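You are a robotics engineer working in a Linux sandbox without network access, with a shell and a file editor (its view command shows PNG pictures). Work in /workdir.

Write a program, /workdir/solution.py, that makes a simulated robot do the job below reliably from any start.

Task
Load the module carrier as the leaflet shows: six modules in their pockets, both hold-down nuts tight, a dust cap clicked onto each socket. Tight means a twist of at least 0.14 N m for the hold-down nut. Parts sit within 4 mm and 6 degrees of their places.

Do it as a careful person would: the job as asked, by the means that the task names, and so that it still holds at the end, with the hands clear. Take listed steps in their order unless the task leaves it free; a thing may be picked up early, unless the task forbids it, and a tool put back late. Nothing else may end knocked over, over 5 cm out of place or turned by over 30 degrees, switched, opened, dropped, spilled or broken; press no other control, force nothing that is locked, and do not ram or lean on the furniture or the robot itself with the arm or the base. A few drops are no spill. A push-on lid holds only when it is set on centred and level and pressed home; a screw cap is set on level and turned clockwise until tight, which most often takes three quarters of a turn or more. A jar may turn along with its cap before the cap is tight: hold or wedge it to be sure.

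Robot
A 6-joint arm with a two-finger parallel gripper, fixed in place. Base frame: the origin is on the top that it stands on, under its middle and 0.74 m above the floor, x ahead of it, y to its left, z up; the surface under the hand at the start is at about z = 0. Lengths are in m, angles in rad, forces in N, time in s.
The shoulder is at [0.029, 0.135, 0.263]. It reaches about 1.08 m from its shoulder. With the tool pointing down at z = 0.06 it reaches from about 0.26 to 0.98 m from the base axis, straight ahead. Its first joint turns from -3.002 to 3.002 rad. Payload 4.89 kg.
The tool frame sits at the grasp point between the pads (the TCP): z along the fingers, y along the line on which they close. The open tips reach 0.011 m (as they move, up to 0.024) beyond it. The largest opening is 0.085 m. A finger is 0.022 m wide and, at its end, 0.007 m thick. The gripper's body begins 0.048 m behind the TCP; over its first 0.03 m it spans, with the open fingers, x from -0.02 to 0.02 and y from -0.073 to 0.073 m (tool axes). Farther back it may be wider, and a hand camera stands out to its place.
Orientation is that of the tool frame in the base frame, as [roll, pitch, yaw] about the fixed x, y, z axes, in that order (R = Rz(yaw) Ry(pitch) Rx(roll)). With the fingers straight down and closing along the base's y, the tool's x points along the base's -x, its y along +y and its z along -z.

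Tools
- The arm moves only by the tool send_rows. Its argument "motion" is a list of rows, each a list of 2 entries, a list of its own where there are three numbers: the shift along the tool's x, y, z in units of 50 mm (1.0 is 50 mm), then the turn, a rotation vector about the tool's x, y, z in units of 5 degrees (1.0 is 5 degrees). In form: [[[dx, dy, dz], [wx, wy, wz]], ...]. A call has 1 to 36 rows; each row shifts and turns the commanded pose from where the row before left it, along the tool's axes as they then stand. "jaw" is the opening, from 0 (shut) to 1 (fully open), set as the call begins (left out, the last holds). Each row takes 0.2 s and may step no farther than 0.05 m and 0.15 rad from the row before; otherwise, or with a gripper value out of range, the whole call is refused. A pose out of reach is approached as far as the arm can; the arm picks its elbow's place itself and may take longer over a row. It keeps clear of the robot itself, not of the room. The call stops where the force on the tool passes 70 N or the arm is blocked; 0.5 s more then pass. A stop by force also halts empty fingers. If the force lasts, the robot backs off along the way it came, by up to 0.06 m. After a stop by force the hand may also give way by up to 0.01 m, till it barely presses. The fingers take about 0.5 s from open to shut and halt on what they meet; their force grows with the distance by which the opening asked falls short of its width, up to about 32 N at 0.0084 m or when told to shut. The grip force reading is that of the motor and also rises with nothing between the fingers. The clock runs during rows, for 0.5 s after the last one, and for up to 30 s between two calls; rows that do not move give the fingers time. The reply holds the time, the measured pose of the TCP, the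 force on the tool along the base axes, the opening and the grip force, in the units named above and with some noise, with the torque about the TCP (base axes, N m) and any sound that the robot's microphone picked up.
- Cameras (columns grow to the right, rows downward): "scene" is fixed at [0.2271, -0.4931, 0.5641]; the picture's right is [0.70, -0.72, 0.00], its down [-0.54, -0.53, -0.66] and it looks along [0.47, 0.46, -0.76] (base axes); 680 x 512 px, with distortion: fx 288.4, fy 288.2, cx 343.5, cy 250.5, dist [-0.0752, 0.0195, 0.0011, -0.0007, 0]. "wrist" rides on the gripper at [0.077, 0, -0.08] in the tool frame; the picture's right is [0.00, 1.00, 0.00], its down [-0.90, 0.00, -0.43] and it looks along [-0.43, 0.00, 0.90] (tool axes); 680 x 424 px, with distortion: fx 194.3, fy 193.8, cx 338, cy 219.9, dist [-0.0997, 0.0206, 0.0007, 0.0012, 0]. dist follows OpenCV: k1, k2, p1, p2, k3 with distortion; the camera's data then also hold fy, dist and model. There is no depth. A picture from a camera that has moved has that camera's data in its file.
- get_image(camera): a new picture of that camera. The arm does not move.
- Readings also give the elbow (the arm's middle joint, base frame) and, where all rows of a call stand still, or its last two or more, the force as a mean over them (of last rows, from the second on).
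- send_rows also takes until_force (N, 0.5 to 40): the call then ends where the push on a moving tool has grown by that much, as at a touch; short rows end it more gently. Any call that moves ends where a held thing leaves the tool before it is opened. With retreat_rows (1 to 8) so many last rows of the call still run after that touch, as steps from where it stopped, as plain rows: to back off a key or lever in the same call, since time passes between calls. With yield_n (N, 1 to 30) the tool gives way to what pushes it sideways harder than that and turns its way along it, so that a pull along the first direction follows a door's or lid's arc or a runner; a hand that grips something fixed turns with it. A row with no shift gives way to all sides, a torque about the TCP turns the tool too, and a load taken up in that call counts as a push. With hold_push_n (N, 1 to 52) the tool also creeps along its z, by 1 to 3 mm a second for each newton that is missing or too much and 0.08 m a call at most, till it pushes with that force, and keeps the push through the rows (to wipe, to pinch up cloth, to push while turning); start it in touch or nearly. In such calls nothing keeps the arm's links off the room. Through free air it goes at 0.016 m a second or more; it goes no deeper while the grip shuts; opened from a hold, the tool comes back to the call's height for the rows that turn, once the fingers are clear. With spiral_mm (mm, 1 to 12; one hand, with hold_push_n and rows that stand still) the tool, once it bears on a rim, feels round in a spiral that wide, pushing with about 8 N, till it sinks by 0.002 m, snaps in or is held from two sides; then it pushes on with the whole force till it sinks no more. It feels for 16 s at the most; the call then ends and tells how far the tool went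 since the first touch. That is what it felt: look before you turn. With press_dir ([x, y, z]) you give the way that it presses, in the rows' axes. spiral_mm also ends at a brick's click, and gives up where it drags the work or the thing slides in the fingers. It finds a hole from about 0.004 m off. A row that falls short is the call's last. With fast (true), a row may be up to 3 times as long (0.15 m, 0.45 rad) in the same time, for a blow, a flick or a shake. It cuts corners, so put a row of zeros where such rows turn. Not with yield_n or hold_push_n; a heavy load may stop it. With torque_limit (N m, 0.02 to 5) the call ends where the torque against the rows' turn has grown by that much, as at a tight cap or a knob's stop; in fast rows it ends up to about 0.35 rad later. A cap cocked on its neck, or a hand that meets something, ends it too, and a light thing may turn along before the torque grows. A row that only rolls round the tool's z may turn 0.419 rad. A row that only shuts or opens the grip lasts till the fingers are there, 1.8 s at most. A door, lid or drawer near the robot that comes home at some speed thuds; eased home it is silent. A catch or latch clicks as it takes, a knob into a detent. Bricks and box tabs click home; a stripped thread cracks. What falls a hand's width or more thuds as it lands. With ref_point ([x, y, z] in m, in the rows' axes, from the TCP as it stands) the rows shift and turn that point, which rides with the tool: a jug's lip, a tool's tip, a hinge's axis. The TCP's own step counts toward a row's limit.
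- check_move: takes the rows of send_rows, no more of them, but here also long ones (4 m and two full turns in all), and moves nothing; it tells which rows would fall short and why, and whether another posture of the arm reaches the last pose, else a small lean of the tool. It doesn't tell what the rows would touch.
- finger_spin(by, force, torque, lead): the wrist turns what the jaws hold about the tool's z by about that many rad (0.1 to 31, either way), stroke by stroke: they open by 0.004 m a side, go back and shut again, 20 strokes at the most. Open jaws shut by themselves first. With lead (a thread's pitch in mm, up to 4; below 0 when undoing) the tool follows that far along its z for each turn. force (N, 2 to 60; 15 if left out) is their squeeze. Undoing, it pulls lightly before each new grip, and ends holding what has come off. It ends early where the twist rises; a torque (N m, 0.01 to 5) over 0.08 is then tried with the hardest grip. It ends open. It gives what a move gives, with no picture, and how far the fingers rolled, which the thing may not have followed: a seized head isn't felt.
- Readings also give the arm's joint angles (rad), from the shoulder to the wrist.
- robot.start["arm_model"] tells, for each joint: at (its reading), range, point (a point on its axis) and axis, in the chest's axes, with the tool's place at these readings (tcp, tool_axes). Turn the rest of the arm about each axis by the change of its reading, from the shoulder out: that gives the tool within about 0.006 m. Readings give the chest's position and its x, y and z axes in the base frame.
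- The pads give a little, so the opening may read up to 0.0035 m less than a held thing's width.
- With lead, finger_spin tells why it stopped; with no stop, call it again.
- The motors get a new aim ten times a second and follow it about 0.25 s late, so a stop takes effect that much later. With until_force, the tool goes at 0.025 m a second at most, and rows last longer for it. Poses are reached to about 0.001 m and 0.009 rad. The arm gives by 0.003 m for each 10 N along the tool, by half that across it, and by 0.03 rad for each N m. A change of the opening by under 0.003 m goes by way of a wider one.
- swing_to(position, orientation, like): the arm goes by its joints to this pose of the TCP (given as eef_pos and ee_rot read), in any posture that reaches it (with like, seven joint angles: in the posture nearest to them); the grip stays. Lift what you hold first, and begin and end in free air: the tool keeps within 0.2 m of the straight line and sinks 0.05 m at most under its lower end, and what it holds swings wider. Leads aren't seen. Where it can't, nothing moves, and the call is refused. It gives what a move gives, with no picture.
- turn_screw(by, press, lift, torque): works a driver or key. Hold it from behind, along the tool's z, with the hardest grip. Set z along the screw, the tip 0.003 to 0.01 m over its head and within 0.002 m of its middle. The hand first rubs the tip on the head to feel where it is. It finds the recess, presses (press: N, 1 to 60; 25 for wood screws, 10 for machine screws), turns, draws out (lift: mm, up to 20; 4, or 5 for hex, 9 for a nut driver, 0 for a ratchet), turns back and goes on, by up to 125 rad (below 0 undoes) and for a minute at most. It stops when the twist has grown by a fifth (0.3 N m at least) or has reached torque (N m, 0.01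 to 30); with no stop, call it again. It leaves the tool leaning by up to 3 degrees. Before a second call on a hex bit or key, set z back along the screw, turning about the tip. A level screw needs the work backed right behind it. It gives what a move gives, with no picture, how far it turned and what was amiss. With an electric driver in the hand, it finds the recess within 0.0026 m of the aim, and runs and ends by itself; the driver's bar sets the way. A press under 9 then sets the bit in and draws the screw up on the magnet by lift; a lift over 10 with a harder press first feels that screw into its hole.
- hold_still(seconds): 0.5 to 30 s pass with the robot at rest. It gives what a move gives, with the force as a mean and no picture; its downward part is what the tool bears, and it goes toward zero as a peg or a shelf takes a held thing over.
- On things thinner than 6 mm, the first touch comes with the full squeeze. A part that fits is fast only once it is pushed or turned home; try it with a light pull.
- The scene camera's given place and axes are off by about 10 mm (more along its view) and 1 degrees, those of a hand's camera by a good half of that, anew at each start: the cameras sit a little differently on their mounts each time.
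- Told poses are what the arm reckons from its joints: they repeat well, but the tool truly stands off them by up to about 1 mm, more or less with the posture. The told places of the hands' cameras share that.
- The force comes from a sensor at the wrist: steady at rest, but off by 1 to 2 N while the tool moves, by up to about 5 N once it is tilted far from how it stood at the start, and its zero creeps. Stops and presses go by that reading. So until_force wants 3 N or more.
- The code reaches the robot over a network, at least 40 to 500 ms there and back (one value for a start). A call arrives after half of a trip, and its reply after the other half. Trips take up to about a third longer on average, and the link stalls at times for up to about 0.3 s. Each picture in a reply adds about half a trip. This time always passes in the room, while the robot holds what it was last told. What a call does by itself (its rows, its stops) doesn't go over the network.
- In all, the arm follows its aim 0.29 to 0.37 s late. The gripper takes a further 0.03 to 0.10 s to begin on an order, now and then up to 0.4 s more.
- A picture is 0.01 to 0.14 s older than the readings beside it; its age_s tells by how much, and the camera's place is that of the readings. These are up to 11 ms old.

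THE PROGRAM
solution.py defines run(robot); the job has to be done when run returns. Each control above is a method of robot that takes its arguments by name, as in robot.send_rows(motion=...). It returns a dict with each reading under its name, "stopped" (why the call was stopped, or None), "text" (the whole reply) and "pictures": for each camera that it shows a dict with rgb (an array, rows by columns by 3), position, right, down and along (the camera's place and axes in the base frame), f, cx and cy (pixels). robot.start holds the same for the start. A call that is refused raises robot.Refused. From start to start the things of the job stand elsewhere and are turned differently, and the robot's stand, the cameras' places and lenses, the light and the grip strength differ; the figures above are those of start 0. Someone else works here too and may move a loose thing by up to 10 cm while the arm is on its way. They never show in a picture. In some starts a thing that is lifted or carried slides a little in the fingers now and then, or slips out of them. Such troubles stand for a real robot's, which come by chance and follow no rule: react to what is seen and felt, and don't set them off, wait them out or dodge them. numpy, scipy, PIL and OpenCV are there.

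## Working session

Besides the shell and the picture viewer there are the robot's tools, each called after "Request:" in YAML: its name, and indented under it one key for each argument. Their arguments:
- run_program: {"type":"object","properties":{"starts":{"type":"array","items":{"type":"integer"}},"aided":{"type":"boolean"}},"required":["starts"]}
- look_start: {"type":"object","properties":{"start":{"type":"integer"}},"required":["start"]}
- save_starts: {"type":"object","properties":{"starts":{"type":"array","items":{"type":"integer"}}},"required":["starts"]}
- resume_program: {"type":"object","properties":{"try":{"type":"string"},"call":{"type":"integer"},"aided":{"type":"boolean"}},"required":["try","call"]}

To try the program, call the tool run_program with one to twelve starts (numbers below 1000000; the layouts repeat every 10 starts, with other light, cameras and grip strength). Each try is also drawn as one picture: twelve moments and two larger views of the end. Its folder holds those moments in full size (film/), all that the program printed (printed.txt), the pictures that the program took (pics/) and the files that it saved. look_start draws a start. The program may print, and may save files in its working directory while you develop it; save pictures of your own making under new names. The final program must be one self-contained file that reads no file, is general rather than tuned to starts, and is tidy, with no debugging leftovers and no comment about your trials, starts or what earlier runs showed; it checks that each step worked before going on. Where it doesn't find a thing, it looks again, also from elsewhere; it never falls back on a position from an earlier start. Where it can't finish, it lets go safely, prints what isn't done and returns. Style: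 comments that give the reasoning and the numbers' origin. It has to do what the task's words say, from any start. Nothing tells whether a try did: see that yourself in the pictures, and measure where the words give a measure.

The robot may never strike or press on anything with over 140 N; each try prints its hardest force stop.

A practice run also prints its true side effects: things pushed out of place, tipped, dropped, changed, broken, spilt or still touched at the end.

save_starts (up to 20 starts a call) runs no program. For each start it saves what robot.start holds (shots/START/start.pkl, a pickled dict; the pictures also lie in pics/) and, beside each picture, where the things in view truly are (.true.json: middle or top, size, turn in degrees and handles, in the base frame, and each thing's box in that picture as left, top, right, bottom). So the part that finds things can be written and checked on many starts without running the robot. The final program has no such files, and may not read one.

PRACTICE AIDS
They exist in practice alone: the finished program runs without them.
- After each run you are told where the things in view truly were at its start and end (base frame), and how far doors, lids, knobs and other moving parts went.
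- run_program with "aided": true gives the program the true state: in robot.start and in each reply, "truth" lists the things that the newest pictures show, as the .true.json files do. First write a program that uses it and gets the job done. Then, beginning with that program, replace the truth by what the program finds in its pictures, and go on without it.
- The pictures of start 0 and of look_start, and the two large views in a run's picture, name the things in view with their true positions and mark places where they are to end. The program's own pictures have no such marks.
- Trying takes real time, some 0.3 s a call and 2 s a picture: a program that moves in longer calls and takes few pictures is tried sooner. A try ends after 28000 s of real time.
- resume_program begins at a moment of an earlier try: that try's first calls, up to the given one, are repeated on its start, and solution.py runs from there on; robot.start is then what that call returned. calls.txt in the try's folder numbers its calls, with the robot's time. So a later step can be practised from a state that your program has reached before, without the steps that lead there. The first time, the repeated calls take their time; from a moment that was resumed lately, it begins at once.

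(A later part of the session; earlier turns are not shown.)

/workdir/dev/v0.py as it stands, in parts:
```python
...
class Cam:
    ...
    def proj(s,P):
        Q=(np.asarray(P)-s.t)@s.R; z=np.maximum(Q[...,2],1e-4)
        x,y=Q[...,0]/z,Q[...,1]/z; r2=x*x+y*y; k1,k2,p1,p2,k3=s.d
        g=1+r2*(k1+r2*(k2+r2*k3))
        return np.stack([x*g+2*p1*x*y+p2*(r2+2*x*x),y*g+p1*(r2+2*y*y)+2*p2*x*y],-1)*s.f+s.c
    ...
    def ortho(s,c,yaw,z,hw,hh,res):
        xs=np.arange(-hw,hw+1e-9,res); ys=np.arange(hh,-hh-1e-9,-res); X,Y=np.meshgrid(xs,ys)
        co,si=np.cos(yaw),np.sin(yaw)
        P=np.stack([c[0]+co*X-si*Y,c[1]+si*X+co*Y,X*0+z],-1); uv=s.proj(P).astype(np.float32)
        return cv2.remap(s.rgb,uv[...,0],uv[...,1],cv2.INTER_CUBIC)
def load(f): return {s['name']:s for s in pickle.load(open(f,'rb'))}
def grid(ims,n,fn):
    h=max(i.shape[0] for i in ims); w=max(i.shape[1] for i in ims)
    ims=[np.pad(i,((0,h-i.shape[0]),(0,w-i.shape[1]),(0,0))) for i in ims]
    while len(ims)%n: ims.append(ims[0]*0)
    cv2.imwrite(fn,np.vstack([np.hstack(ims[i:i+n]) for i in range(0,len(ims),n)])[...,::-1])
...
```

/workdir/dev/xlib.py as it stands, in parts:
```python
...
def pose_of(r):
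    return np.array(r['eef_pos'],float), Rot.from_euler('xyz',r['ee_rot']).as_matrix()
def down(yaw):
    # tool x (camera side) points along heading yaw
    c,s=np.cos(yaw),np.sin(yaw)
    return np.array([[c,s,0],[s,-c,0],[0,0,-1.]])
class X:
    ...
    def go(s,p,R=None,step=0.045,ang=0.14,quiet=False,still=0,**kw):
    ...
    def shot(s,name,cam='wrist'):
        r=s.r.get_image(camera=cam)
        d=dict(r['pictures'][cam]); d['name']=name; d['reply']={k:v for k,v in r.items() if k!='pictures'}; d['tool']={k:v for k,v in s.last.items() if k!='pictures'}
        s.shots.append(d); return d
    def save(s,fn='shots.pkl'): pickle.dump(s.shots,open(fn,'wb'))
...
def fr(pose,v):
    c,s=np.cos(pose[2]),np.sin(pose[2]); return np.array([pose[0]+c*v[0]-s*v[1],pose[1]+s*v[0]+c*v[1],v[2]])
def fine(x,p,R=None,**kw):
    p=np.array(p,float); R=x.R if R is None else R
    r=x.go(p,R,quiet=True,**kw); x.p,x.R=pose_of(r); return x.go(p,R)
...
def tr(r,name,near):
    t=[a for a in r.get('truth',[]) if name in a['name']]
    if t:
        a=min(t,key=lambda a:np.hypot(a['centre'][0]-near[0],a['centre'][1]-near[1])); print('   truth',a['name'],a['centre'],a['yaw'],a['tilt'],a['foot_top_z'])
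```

View /tmp/a.png

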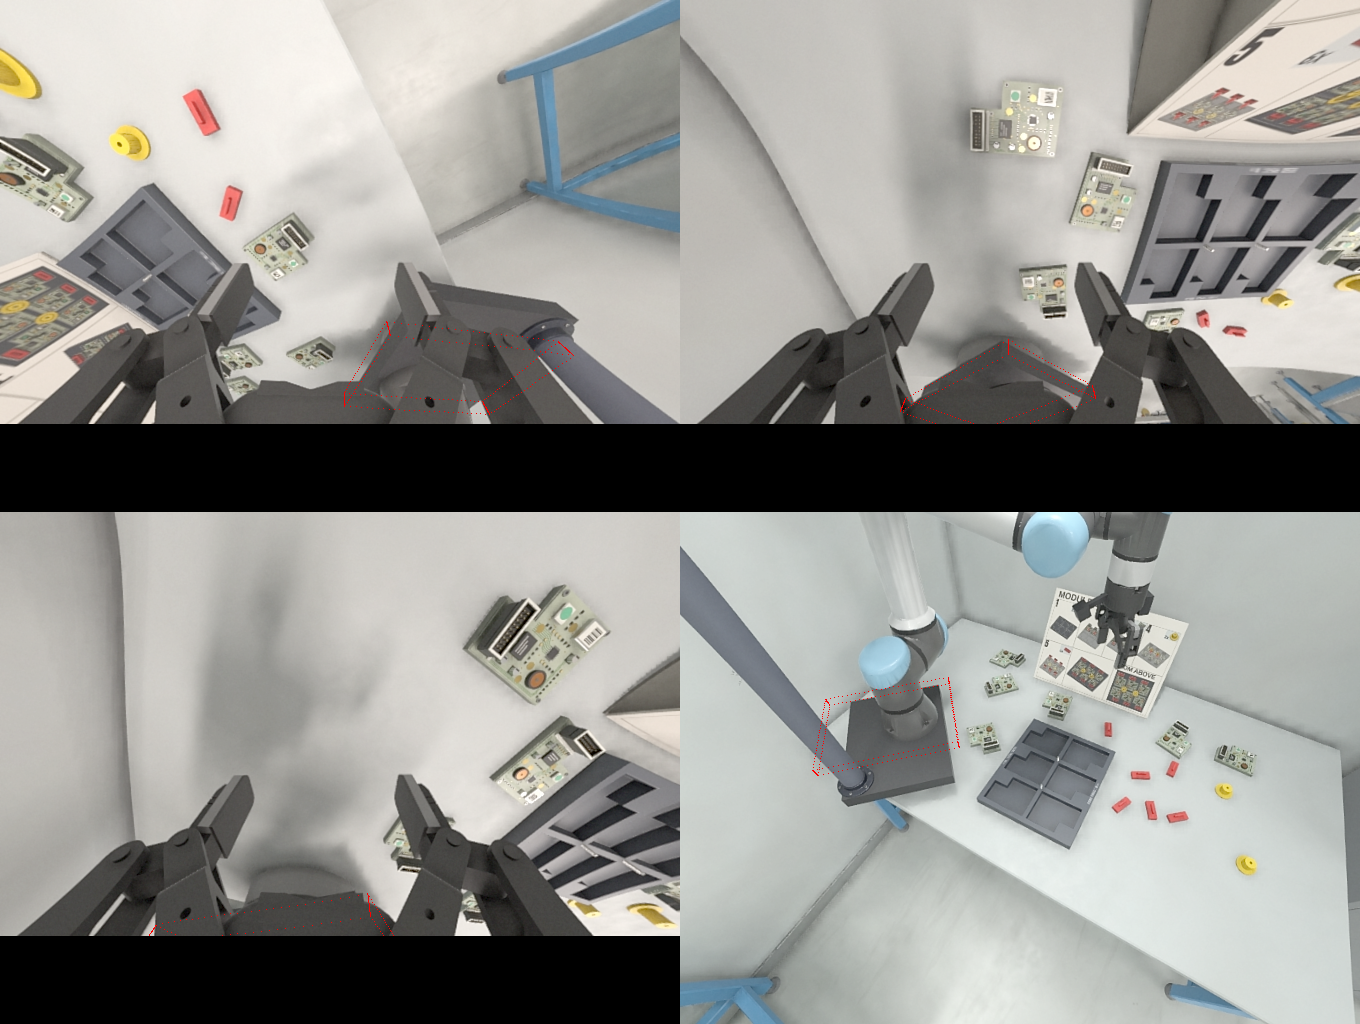

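```bash
cd /workdir/dev; python3 -c "
from v0 import *
def gr(im,hw,hh,res,st):
    im=im.copy()
    for k in range(-20,21):
        x=int(round((k*st+hw)/res)); y=int(round((hh-k*st)/res)); col=(255,0,255) if k==0 else (0,255,255)
        o=im.copy(); cv2.line(o,(x,0),(x,3000),col); cv2.line(o,(0,y),(3000,y),col); im=cv2.addWeighted(o,.3,im,.7,0)
    return im
ims=[]
for i in (0,1,3,4,6,8,9,11,13,16,17,19):
    cam=Cam(pickle.load(open(f'../shots/{i}/start.pkl','rb'))['pictures']['scene'])
    im=(255*(cam.ortho((0,0),0,0.1,.3,.3,.002)/255.)**0.55).astype(np.uint8); im=gr(im,.3,.3,.002,.05); cv2.putText(im,str(i),(5,20),0,.7,(255,0,0),2); ims.append(im)
grid(ims,4,'/tmp/a.png')
"
```

```text
(no output)
```

View /tmp/a.png

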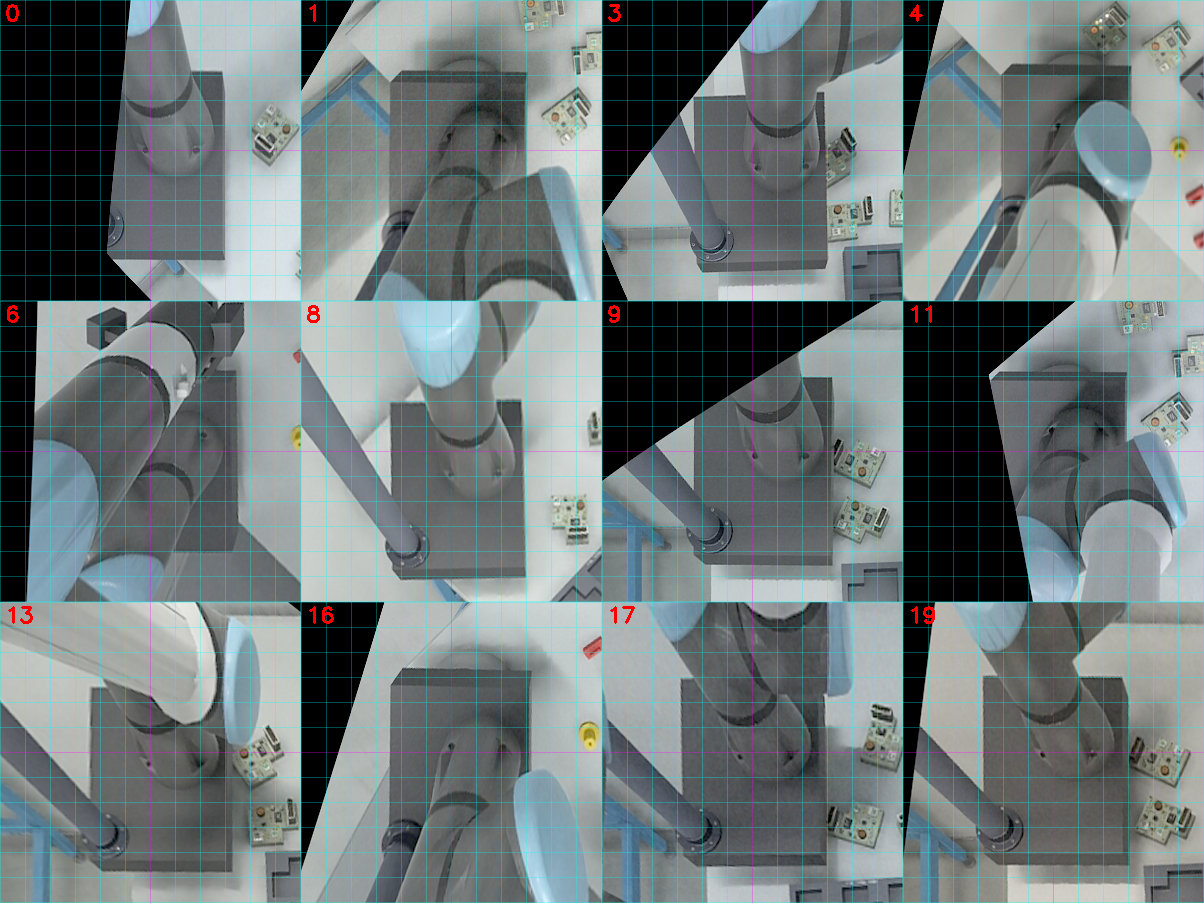

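```bash
cd /workdir; cat > dev/e5.py <<'EOF'
def extra(r,robot): return {k:v for k,v in r.items() if k not in robot.start and k not in('mean force',"joints allow a turn about the tool's z of")}
def run(robot):
    x=X(robot); D=np.radians
    car=(0.55317,-0.03558,D(-44.38)); mod=(0.35442,-0.17759,D(137.96))
    g=fr(mod,[-0.016,0.0434,0.0385]); Rg=down(mod[2]-D(90))
    x.go(g+[0,0,0.04],Rg,jaw=0.75,quiet=True); x.go(g,quiet=True); x.p,x.R=pose_of(x.last); x.go(g,Rg,quiet=True)
    x.go(g,jaw=0,still=4,quiet=True); x.go(g+[0,0,0.04],quiet=True)
    pk=(*fr(car,[0.103,-0.064,0])[:2],car[2]+np.pi)
    h=fr(pk,[-0.016,0.0434,0.0385+0.006]); Rg=down(pk[2]-D(90))
    x.go(h+[0,0,0.034],Rg,quiet=True); x.p,x.R=pose_of(x.last); x.go(h+[0,0,0.022],Rg,quiet=True); tr(x.shot('over')['reply'],'control',h)
    r=x.go(h-[0,0,0.004],step=0.003,until_force=5); 
    x.go(x.p,jaw=0.75,still=3,quiet=True); x.go(x.p+[0,0,0.05],quiet=True); tr(x.shot('placed')['reply'],'control',h)
    cap=(0.48729,-0.35996,D(-56.02+180))
    g=fr(cap,[0,0,0.0365])
    x.go(g+[0,0,0.05],down(cap[2]),jaw=0.25,quiet=True); fine(x,g)
    x.go(g,jaw=0,still=3,quiet=True); x.go(g+[0,0,0.06],quiet=True); tr(x.shot('clift')['reply'],'cap',g)
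    Rg=down(pk[2])
    for off in [(0,0.003),(0,0.002),(0,0.001),(0,-0.001),(0,-0.002),(0,-0.003),(0.003,0),(0.002,0),(0.001,0),(-0.001,0),(-0.002,0),(-0.003,0),(0,0)]:
        h=fr(pk,[-0.016+off[0],0.0434+off[1],0.0365+0.036])
        x.go(h+[0,0,0.006],Rg,quiet=True); x.p,x.R=pose_of(x.last); x.go(h+[0,0,0.003],Rg,quiet=True)
        r=x.go(h-[0,0,0.012],step=0.001,until_force=3,quiet=True); print(off,'bottom above socket top %.1f'%((r['eef_pos'][2]-h[2])*1e3),r['ft_force'],extra(r,robot))
        t=x.shot('t')['reply']; tr(t,'control',h); tr(t,'cap',h)
        if off!=(0,0): x.go(x.p+[0,0,0.01],quiet=True)
    for k in range(14):
        r=x.go(x.p-[0,0,0.001],still=2,quiet=True); x.p=x.p*0+x.p; print(r['eef_pos'],r['ft_force'],r['stopped'],extra(r,robot))
        if r['ft_force'][2]>35: break
    tr(x.shot('cin')['reply'],'cap',h)
    for k in range(10):
        r=x.go(x.p+[0,0,0.002],still=2,quiet=True); print(r['eef_pos'],r['ft_force'],r['stopped'],extra(r,robot))
    t=x.shot('t')['reply']; tr(t,'control',h); tr(t,'cap',h)
    x.go(h-[0,0,0.008],step=0.002,until_force=5)
    x.go(x.p,jaw=0.3,still=3,quiet=True); x.go(x.p+[0,0,0.06],quiet=True); t=x.shot('t')['reply']; tr(t,'control',h); tr(t,'cap',h)
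    # drag
    m=np.array([0.726,-0.211,0.016+0.024])
    x.go(m+[0,0,0.05],down(D(160)),jaw=0,quiet=True); tr(x.shot('t')['reply'],'control',m)
    r=x.go(m-[0,0,0.004],step=0.002,until_force=4)
    r=x.go(x.p-[0,0,0.002],still=2)
    r=x.go(x.p+[0.04,0,0],step=0.005); tr(x.shot('t')['reply'],'control',m)
    x.save()
EOF
cat dev/xlib.py dev/e5.py > solution.py
```

```text
(no output)
```

Request:
run_program:
  starts: [10]
  aided: true

```text
start 10: the program ran to its end; ended at 135 s after 118 calls; force stops 0; side effects: none; picture: runs/006_start10/film.png
truly, at the start (base frame, m): module carrier middle [0.553, -0.035, 0.02], turned -45.0 degrees; tested control module middle [0.354, -0.177, 0.015], turned 138.0 degrees; tested control module middle [0.248, 0.114, 0.015], turned 141.0 degrees; tested control module middle [0.442, 0.191, 0.015], turned -55.0 degrees; tested control module middle [0.417, 0.359, 0.015], turned 41.0 degrees; tested control module middle [0.726, -0.211, 0.015], turned 138.0 degrees; tested control module middle [0.976, -0.17, 0.015], turned -2.0 degrees; dust cap middle [0.878, -0.235, 0.011], turned -91.0 degrees; dust cap middle [0.777, -0.292, 0.011], turned -152.0 degrees; dust cap middle [0.911, -0.307, 0.011], turned -70.0 degrees; dust cap middle [0.444, -0.241, 0.011], turned 77.0 degrees; dust cap middle [0.865, -0.391, 0.011], turned 5.0 degrees; dust cap middle [0.487, -0.36, 0.011], turned -56.0 degrees; hold-down nut middle [0.593, -0.301, 0.011], turned -146.0 degrees; hold-down nut middle [0.713, -0.349, 0.011], turned 70.0 degrees; leaflet middle [0.728, 0.16, 0.133], turned -45.0 degrees
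truly, at the end (base frame, m): module carrier middle [0.553, -0.035, 0.02], turned -45.0 degrees; tested control module middle [0.583, -0.153, 0.029], turned 135.0 degrees; tested control module middle [0.248, 0.114, 0.015], turned 141.0 degrees; tested control module middle [0.442, 0.191, 0.015], turned -55.0 degrees; tested control module middle [0.417, 0.359, 0.015], turned 41.0 degrees; tested control module middle [0.752, -0.212, 0.015], turned 131.0 degrees; tested control module middle [0.976, -0.17, 0.015], turned -2.0 degrees; dust cap middle [0.878, -0.235, 0.011], turned -91.0 degrees; dust cap middle [0.777, -0.292, 0.011], turned -152.0 degrees; dust cap middle [0.911, -0.307, 0.011], turned -70.0 degrees; dust cap middle [0.444, -0.241, 0.011], turned 77.0 degrees; dust cap middle [0.865, -0.391, 0.011], turned 5.0 degrees; dust cap middle [0.56, -0.193, 0.05], turned -44.0 degrees; hold-down nut middle [0.593, -0.301, 0.011], turned -146.0 degrees; hold-down nut middle [0.713, -0.349, 0.011], turned 70.0 degrees; leaflet middle [0.728, 0.16, 0.133], turned -45.0 degrees
[0.042, 0.066]
[0.5629, -0.1954, 0.0792] [-1.1, 0.7, 3.2] None {}
[0.5629, -0.1954, 0.0791] [-1.9, 1.1, 5.3] None {}
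[0.5631, -0.1957, 0.0792] [-2.3, 0.9, 8.3] None {}
[0.5632, -0.1957, 0.0792] [-3.2, 1.8, 10.7] None {}
[0.5633, -0.1957, 0.0791] [-4.3, 2.4, 13.3] None {}
[0.5633, -0.1957, 0.0788] [-5.6, 3.1, 15.3] None {}
[0.5636, -0.1955, 0.0788] [-5.0, 2.9, 15.6] None {}
[0.5635, -0.1954, 0.0785] [-5.6, 3.1, 17.9] None {}
[0.5633, -0.1952, 0.078] [-4.1, 3.2, 19.1] None {}
[0.5635, -0.1953, 0.0779] [-6.8, 4.0, 23.0] None {}
[0.5637, -0.1954, 0.0779] [-6.3, 3.5, 22.8] None {}
[0.5635, -0.1953, 0.0776] [-4.9, 3.9, 24.7] None {}
[0.5637, -0.1955, 0.0775] [-5.6, 4.0, 27.2] None {}
[0.5637, -0.1956, 0.0774] [-6.4, 4.5, 29.9] None {}
   truth dust cap [0.564, -0.196, 0.052] -44.0 6 [0.039, 0.066]
[0.5639, -0.1957, 0.0775] [-4.8, 3.6, 25.4] None {}
[0.564, -0.1958, 0.0776] [-3.5, 2.8, 20.4] None {}
[0.5642, -0.1959, 0.0778] [-2.1, 2.0, 15.0] None {}
[0.564, -0.196, 0.0779] [-1.8, 1.6, 12.2] None {}
[0.5641, -0.1961, 0.078] [0.0, 0.5, 7.2] None {}
[0.5639, -0.1961, 0.0781] [1.7, -0.4, 2.7] None {}
[0.563, -0.1956, 0.0788] [0.3, 0.2, -0.9] None {}
[0.5629, -0.1957, 0.0809] [-0.2, 0.6, -0.9] None {}
[0.5629, -0.1956, 0.0827] [-0.1, 0.3, -1.1] None {}
[0.5628, -0.1955, 0.0851] [-0.2, 0.0, -1.0] None {}
   truth tested control module [0.583, -0.154, 0.041] 135.0 5 [0.022, 0.06]
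   truth dust cap [0.563, -0.195, 0.06] -44.0 5 [0.047, 0.072]
go [ 0.5631 -0.1956  0.0645] err mm [-0.3 -0.1 13.8] deg [-0.11 -0.    0.  ] F [-0.4, 0.3, 0.9] T [-0.05, -0.05, 0.02] op 0.0048 28.0 stop stopped in row 6: the force on the tool changed by as much as was asked; the commanded pose now lies on the row's line, as far along as the tool got pics [] t 120.1
   truth tested control module [0.583, -0.153, 0.029] 135.0 12 [0.006, 0.053]
   truth dust cap [0.56, -0.193, 0.05] -44.0 12 [0.034, 0.065]
   truth tested control module [0.726, -0.211, 0.015] 138.0 0 [0.0, 0.03]
go [ 0.726 -0.211  0.036] err mm [ 0.6  0.9 -0.2] deg [ 0.09  0.11 -0.08] F [-0.5, 0.4, 0.9] T [0.0, -0.08, 0.02] op 0.0 25.1 stop None pics [] t 130.9
go [ 0.726 -0.211  0.034] err mm [0.4 0.9 1. ] deg [ 0.09 -0.   -0.08] F [-0.1, 0.2, 0.7] T [-0.01, -0.03, 0.02] op 0.0 24.8 stop None pics [] t 132.2
go [ 0.766 -0.211  0.034] err mm [0.3 0.4 0.5] deg [ 0.09  0.06 -0.08] F [-0.9, 0.3, 0.6] T [-0.04, -0.08, 0.01] op 0.0 21.2 stop None pics [] t 134.7
   truth tested control module [0.752, -0.212, 0.015] 131.0 0 [0.0, 0.03]
```

```bash
cd /workdir; cut -c1-200 runs/006_start10/printed.txt | sed 's/truth tested control module/M/; s/truth dust cap/C/'
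```

```text
   M [0.583, -0.152, 0.043] 135.0 0 [0.028, 0.058]
go [ 0.5631 -0.1956  0.0405] err mm [-0.2  0.2  4.3] deg [0.02 0.11 0.13] F [0.4, 0.2, 1.3] T [-0.01, 0.07, 0.02] op 0.046 30.8 stop stopped in row 9: the force on the tool changed by as much as was a
   M [0.583, -0.152, 0.021] 135.0 0 [0.006, 0.036]
go [ 0.4873 -0.36    0.0365] err mm [ 0.  -0.1  0. ] deg [0.21 0.29 0.11] F [-0.1, 0.0, 0.6] T [0.01, -0.02, 0.02] op 0.0212 0.0 stop None pics [] t 22.4
   C [0.487, -0.36, 0.07] -56.0 1 [0.059, 0.081]
(0, 0.003) bottom above socket top -0.3 [-0.1, 0.0, 1.5] {'stopped in row 6': "the force on the tool changed by as much as was asked; the commanded pose now lies on the row's line, as far along as the
   M [0.583, -0.152, 0.021] 135.0 0 [0.006, 0.036]
   C [0.561, -0.198, 0.046] -44.0 1 [0.036, 0.057]
(0, 0.002) bottom above socket top 0.0 [-0.1, -0.1, 1.7] {'stopped in row 6': "the force on the tool changed by as much as was asked; the commanded pose now lies on the row's line, as far along as the
   M [0.583, -0.152, 0.021] 135.0 0 [0.006, 0.036]
   C [0.562, -0.197, 0.046] -45.0 1 [0.036, 0.057]
(0, 0.001) bottom above socket top -2.0 [0.2, -0.1, 0.2] {'stopped in row 8': "the force on the tool changed by as much as was asked; the commanded pose now lies on the row's line, as far along as the
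   M [0.582, -0.153, 0.021] 136.0 0 [0.006, 0.036]
   C [0.562, -0.195, 0.044] -44.0 0 [0.034, 0.055]
(0, -0.001) bottom above socket top 0.2 [0.1, -0.1, 1.7] {'stopped in row 7': "the force on the tool changed by as much as was asked; the commanded pose now lies on the row's line, as far along as the
   M [0.582, -0.153, 0.021] 136.0 0 [0.006, 0.036]
   C [0.564, -0.194, 0.047] -44.0 1 [0.036, 0.057]
(0, -0.002) bottom above socket top 0.0 [0.0, 0.2, 1.4] {'stopped in row 6': "the force on the tool changed by as much as was asked; the commanded pose now lies on the row's line, as far along as the 
   M [0.582, -0.153, 0.021] 136.0 0 [0.006, 0.036]
   C [0.565, -0.194, 0.046] -45.0 0 [0.036, 0.057]
(0, -0.003) bottom above socket top 0.2 [0.5, 0.3, 1.9] {'stopped in row 6': "the force on the tool changed by as much as was asked; the commanded pose now lies on the row's line, as far along as the 
   M [0.582, -0.153, 0.021] 136.0 0 [0.006, 0.036]
   C [0.565, -0.194, 0.047] -44.0 1 [0.036, 0.057]
(0.003, 0) bottom above socket top -0.2 [0.1, 0.2, 1.2] {'stopped in row 7': "the force on the tool changed by as much as was asked; the commanded pose now lies on the row's line, as far along as the 
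   M [0.582, -0.153, 0.021] 136.0 0 [0.006, 0.036]
   C [0.561, -0.193, 0.046] -45.0 0 [0.036, 0.057]
(0.002, 0) bottom above socket top -0.2 [-0.2, 0.3, 1.7] {'stopped in row 6': "the force on the tool changed by as much as was asked; the commanded pose now lies on the row's line, as far along as the
   M [0.582, -0.153, 0.021] 136.0 0 [0.006, 0.036]
   C [0.562, -0.194, 0.046] -45.0 0 [0.036, 0.057]
(0.001, 0) bottom above socket top -7.3 [0.3, -0.4, 0.4] {'heard': 'snap', 'stopped in row 13': "the force on the tool changed by as much as was asked; the commanded pose now lies on the row's line, a
   M [0.581, -0.153, 0.021] 135.0 1 [0.006, 0.037]
   C [0.562, -0.195, 0.039] -44.0 1 [0.028, 0.05]
(-0.001, 0) bottom above socket top -0.2 [-0.7, 1.0, -1.1] {'stopped in row 6': "the force on the tool changed by as much as was asked; the commanded pose now lies on the row's line, as far along as t
   M [0.583, -0.154, 0.028] 135.0 1 [0.013, 0.044]
   C [0.564, -0.196, 0.046] -44.0 1 [0.036, 0.057]
(-0.002, 0) bottom above socket top 7.1 [0.2, 0.0, 0.2] {'stopped in row 4': "the force on the tool changed by as much as was asked; the commanded pose now lies on the row's line, as far along as the 
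   M [0.585, -0.155, 0.036] 135.0 3 [0.019, 0.053]
   C [0.564, -0.196, 0.054] -44.0 3 [0.042, 0.066]
(-0.003, 0) bottom above socket top 7.2 [-0.1, 0.4, 1.2] {'stopped in row 2': "the force on the tool changed by as much as was asked; the commanded pose now lies on the row's line, as far along as the
   M [0.586, -0.156, 0.036] 135.0 3 [0.018, 0.053]
   C [0.566, -0.197, 0.054] -44.0 3 [0.042, 0.066]
(0, 0) bottom above socket top 6.7 [-0.3, 0.3, 1.3] {'stopped in row 2': "the force on the tool changed by as much as was asked; the commanded pose now lies on the row's line, as far along as the tool
   M [0.583, -0.154, 0.036] 135.0 3 [0.018, 0.053]
   C [0.562, -0.195, 0.054] -44.0 3 [0.042, 0.066]
[0.5629, -0.1954, 0.0792] [-1.1, 0.7, 3.2] None {}
[0.5629, -0.1954, 0.0791] [-1.9, 1.1, 5.3] None {}
[0.5631, -0.1957, 0.0792] [-2.3, 0.9, 8.3] None {}
[0.5632, -0.1957, 0.0792] [-3.2, 1.8, 10.7] None {}
[0.5633, -0.1957, 0.0791] [-4.3, 2.4, 13.3] None {}
[0.5633, -0.1957, 0.0788] [-5.6, 3.1, 15.3] None {}
[0.5636, -0.1955, 0.0788] [-5.0, 2.9, 15.6] None {}
[0.5635, -0.1954, 0.0785] [-5.6, 3.1, 17.9] None {}
[0.5633, -0.1952, 0.078] [-4.1, 3.2, 19.1] None {}
[0.5635, -0.1953, 0.0779] [-6.8, 4.0, 23.0] None {}
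[0.5637, -0.1954, 0.0779] [-6.3, 3.5, 22.8] None {}
[0.5635, -0.1953, 0.0776] [-4.9, 3.9, 24.7] None {}
[0.5637, -0.1955, 0.0775] [-5.6, 4.0, 27.2] None {}
[0.5637, -0.1956, 0.0774] [-6.4, 4.5, 29.9] None {}
   C [0.564, -0.196, 0.052] -44.0 6 [0.039, 0.066]
[0.5639, -0.1957, 0.0775] [-4.8, 3.6, 25.4] None {}
[0.564, -0.1958, 0.0776] [-3.5, 2.8, 20.4] None {}
[0.5642, -0.1959, 0.0778] [-2.1, 2.0, 15.0] None {}
[0.564, -0.196, 0.0779] [-1.8, 1.6, 12.2] None {}
[0.5641, -0.1961, 0.078] [0.0, 0.5, 7.2] None {}
[0.5639, -0.1961, 0.0781] [1.7, -0.4, 2.7] None {}
[0.563, -0.1956, 0.0788] [0.3, 0.2, -0.9] None {}
[0.5629, -0.1957, 0.0809] [-0.2, 0.6, -0.9] None {}
[0.5629, -0.1956, 0.0827] [-0.1, 0.3, -1.1] None {}
[0.5628, -0.1955, 0.0851] [-0.2, 0.0, -1.0] None {}
   M [0.583, -0.154, 0.041] 135.0 5 [0.022, 0.06]
   C [0.563, -0.195, 0.06] -44.0 5 [0.047, 0.072]
go [ 0.5631 -0.1956  0.0645] err mm [-0.3 -0.1 13.8] deg [-0.11 -0.    0.  ] F [-0.4, 0.3, 0.9] T [-0.05, -0.05, 0.02] op 0.0048 28.0 stop stopped in row 6: the force on the tool changed by as much as
   M [0.583, -0.153, 0.029] 135.0 12 [0.006, 0.053]
   C [0.56, -0.193, 0.05] -44.0 12 [0.034, 0.065]
   M [0.726, -0.211, 0.015] 138.0 0 [0.0, 0.03]
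go [ 0.726 -0.211  0.036] err mm [ 0.6  0.9 -0.2] deg [ 0.09  0.11 -0.08] F [-0.5, 0.4, 0.9] T [0.0, -0.08, 0.02] op 0.0 25.1 stop None pics [] t 130.9
go [ 0.726 -0.211  0.034] err mm [0.4 0.9 1. ] deg [ 0.09 -0.   -0.08] F [-0.1, 0.2, 0.7] T [-0.01, -0.03, 0.02] op 0.0 24.8 stop None pics [] t 132.2
go [ 0.766 -0.211  0.034] err mm [0.3 0.4 0.5] deg [ 0.09  0.06 -0.08] F [-0.9, 0.3, 0.6] T [-0.04, -0.08, 0.01] op 0.0 21.2 stop None pics [] t 134.7
   M [0.752, -0.212, 0.015] 131.0 0 [0.0, 0.03]
```

```bash
cd /workdir/dev; cat > t1.py <<'EOF'
from v0 import *
import itertools
np.set_printoptions(precision=4,suppress=True,linewidth=200)
D=load('../runs/003_start10/shots.pkl')
co=pickle.load(open('/tmp/c.pkl','rb'))[0]
A=[];B=[]
for k,s in D.items():
    if k=='scene': continue
    R=Rot.from_euler('xyz',s['tool']['ee_rot']).as_matrix(); c=Cam(s)
    A.append(R.T@(c.t0-s['tool']['eef_pos'])); B.append(Rot.from_matrix(R.T@c.R0).as_rotvec())
print(np.median(A,0),np.std(A,0),np.median(B,0),np.std(B,0)); M=Rot.from_rotvec(np.median(B,0)).as_matrix(); print(M)
def box(im,f,off,cam,lo,hi,col,T=np.eye(4)):
    C=np.array(list(itertools.product(*zip(lo,hi))))
    for a in C:
        for b in C:
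            if (a!=b).sum()==1:
                P=(a+(b-a)*np.linspace(0,1,60)[:,None])@T[:3,:3].T+T[:3,3]; Q=(P-cam.t)@cam.R
                for p,q in zip(cam.proj(P),Q):
                    if q[2]>0.01 and np.hypot(*q[:2])/q[2]<2: cv2.circle(im,tuple(((p-off+.5)*f-.5).round().astype(int)),0,col,-1)
ims=[]
for k in ['jaw1.00','jaw0.50','jaw0.25','jaw0.00']:
    s=D[k]; cam=Cam(s,co); T=np.eye(4); T[:3,:3]=cam.R0@M.T; T[:3,3]=cam.t0-T[:3,:3]@np.median(A,0)
    w=s['tool']['opening']/2; e=-0.0327+np.sqrt(0.057**2-(w-0.0062)**2)
    im=cv2.resize((255*(s['rgb'][235:424,190:490]/255.)**0.6).astype(np.uint8),None,fx=2,fy=2,interpolation=cv2.INTER_CUBIC)
    for sg in (1,-1):
        box(im,2,(190,235),cam,(-.011,sg*w,e-.0375),(.011,sg*(w+.0075),e),(255,0,0),T)
        box(im,2,(190,235),cam,(-.008,sg*(w+.0075),e-.0375),(.008,sg*(w+.015),e-.006),(0,255,0),T)
        box(im,2,(190,235),cam,(-.02,sg*(w+.002),-.05),(.02,sg*(w+.035),e-.036),(0,255,255),T)
    ims.append(im)
for k,c in [('plate0',(490,330)),('plate3',(330,330))]:
    cam=Cam(D[k],co); o=(c[0]-150,235); im=cv2.resize((255*(D[k]['rgb'][235:424,o[0]:o[0]+300]/255.)**0.6).astype(np.uint8),None,fx=2,fy=2,interpolation=cv2.INTER_CUBIC)
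    box(im,2,o,cam,(-0.12,-0.21,0.08),(0.15,0.13,0.1),(255,0,0)); ims.append(im)
grid(ims,2,'/tmp/a.png')
EOF
python3 t1.py
```

```text
[ 0.0769  0.     -0.0801] [0.0003 0.0003 0.0002] [-0.349  -0.349   1.5426] [0.001  0.001  0.0009]
[[-0.0001 -0.9026 -0.4305]
 [ 1.     -0.0001 -0.    ]
 [-0.     -0.4305  0.9026]]
```

View /tmp/a.png

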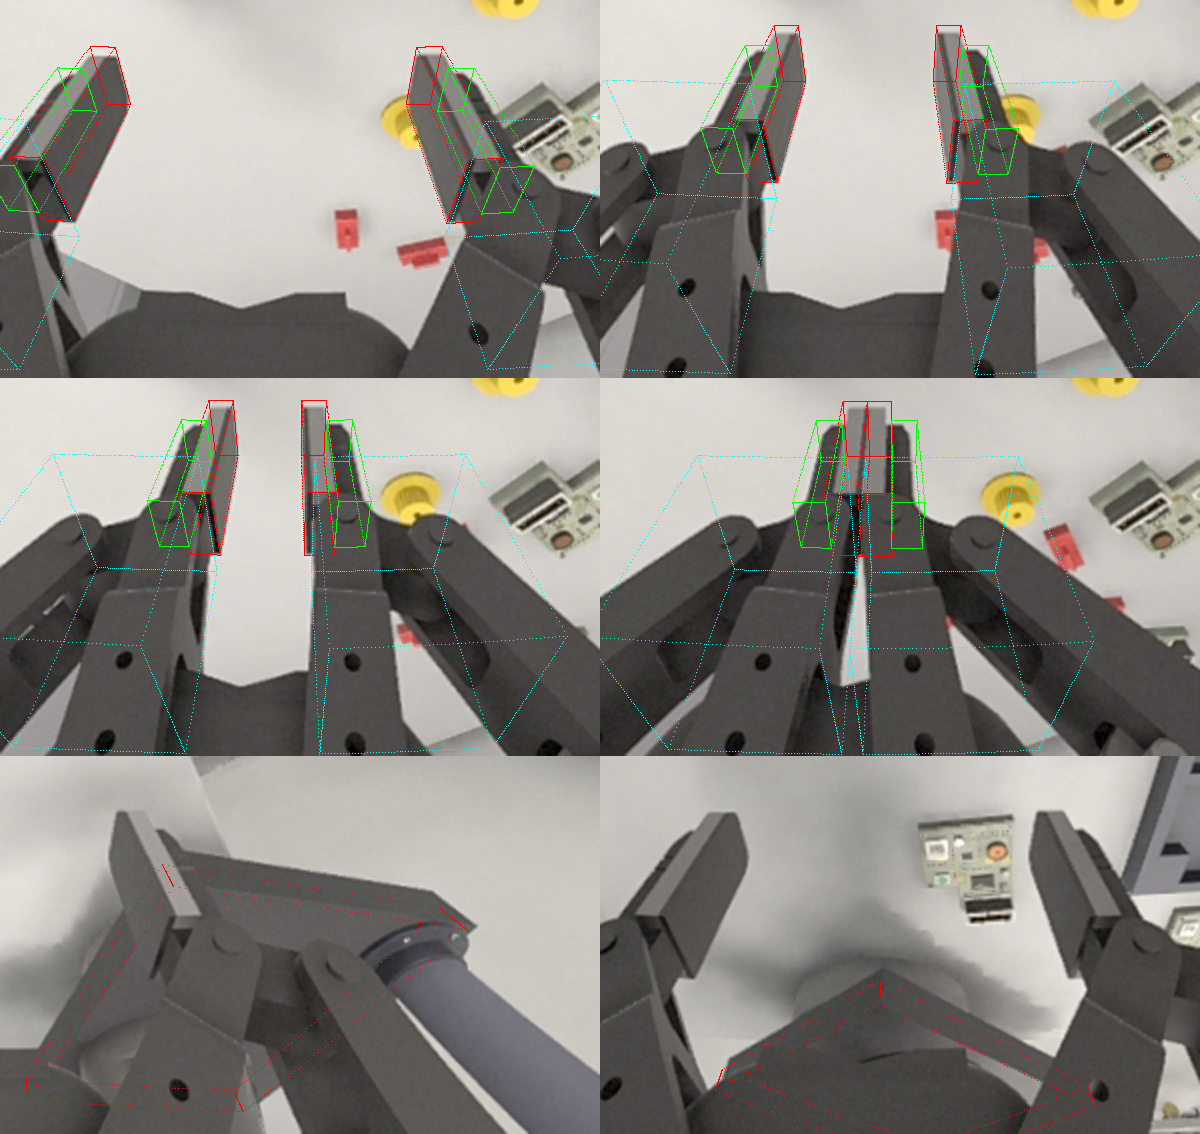

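```bash
cd /workdir/dev; cat > t2.py <<'EOF'
from v0 import *
import json
ims=[]
for i,lean in [(0,27),(16,27),(12,27),(0,36),(16,36),(12,36)]:
    cam=Cam(pickle.load(open(f'../shots/{i}/start.pkl','rb'))['pictures']['scene'])
    t=[a for j in (i,i%10,i%10+10) for c in ('scene','wrist') for a in json.load(open(f'../shots/{j}/pics/000_{c}.true.json'))['things'] if a['name']=='leaflet']
    if not t: print('none',i); continue
    t=t[0]; c,s=np.cos(np.radians(t['yaw'])),np.sin(np.radians(t['yaw'])); l=np.radians(lean)
    U,V=np.meshgrid(np.arange(-.24,.24,.001),np.arange(.34,-.03,-.001)); Y=-.0965+V*np.sin(l)
    P=np.stack([t['centre'][0]+c*U-s*Y,t['centre'][1]+s*U+c*Y,V*np.cos(l)],-1); uv=cam.proj(P).astype(np.float32)
    im=cv2.remap(cam.rgb,uv[...,0],uv[...,1],cv2.INTER_CUBIC)
    for k in range(0,480,50): im[::3,(k+40)%480]=(0,255,255)
    for k in range(40,370,50): im[k,::3]=(0,255,255)
    ims.append(im)
grid(ims,2,'/tmp/a.png')
for i in range(10):
    print(i,[(a['centre'],a['yaw']) for j in (i,i+10) for c in ('scene','wrist') for a in json.load(open(f'../shots/{j}/pics/000_{c}.true.json'))['things'] if a['name']=='leaflet'][:1])
EOF
python3 t2.py
```

```text
none 16
none 12
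none 16
none 12
0 [([0.728, 0.16, 0.133], -45.0)]
1 []
2 []
3 [([0.623, -0.302, 0.133], -88.0)]
4 [([0.698, 0.189, 0.133], -46.0)]
5 [([0.634, -0.415, 0.133], -90.0)]
6 []
7 []
8 [([0.695, 0.12, 0.133], -44.0)]
9 [([0.569, -0.287, 0.133], -89.0)]
```

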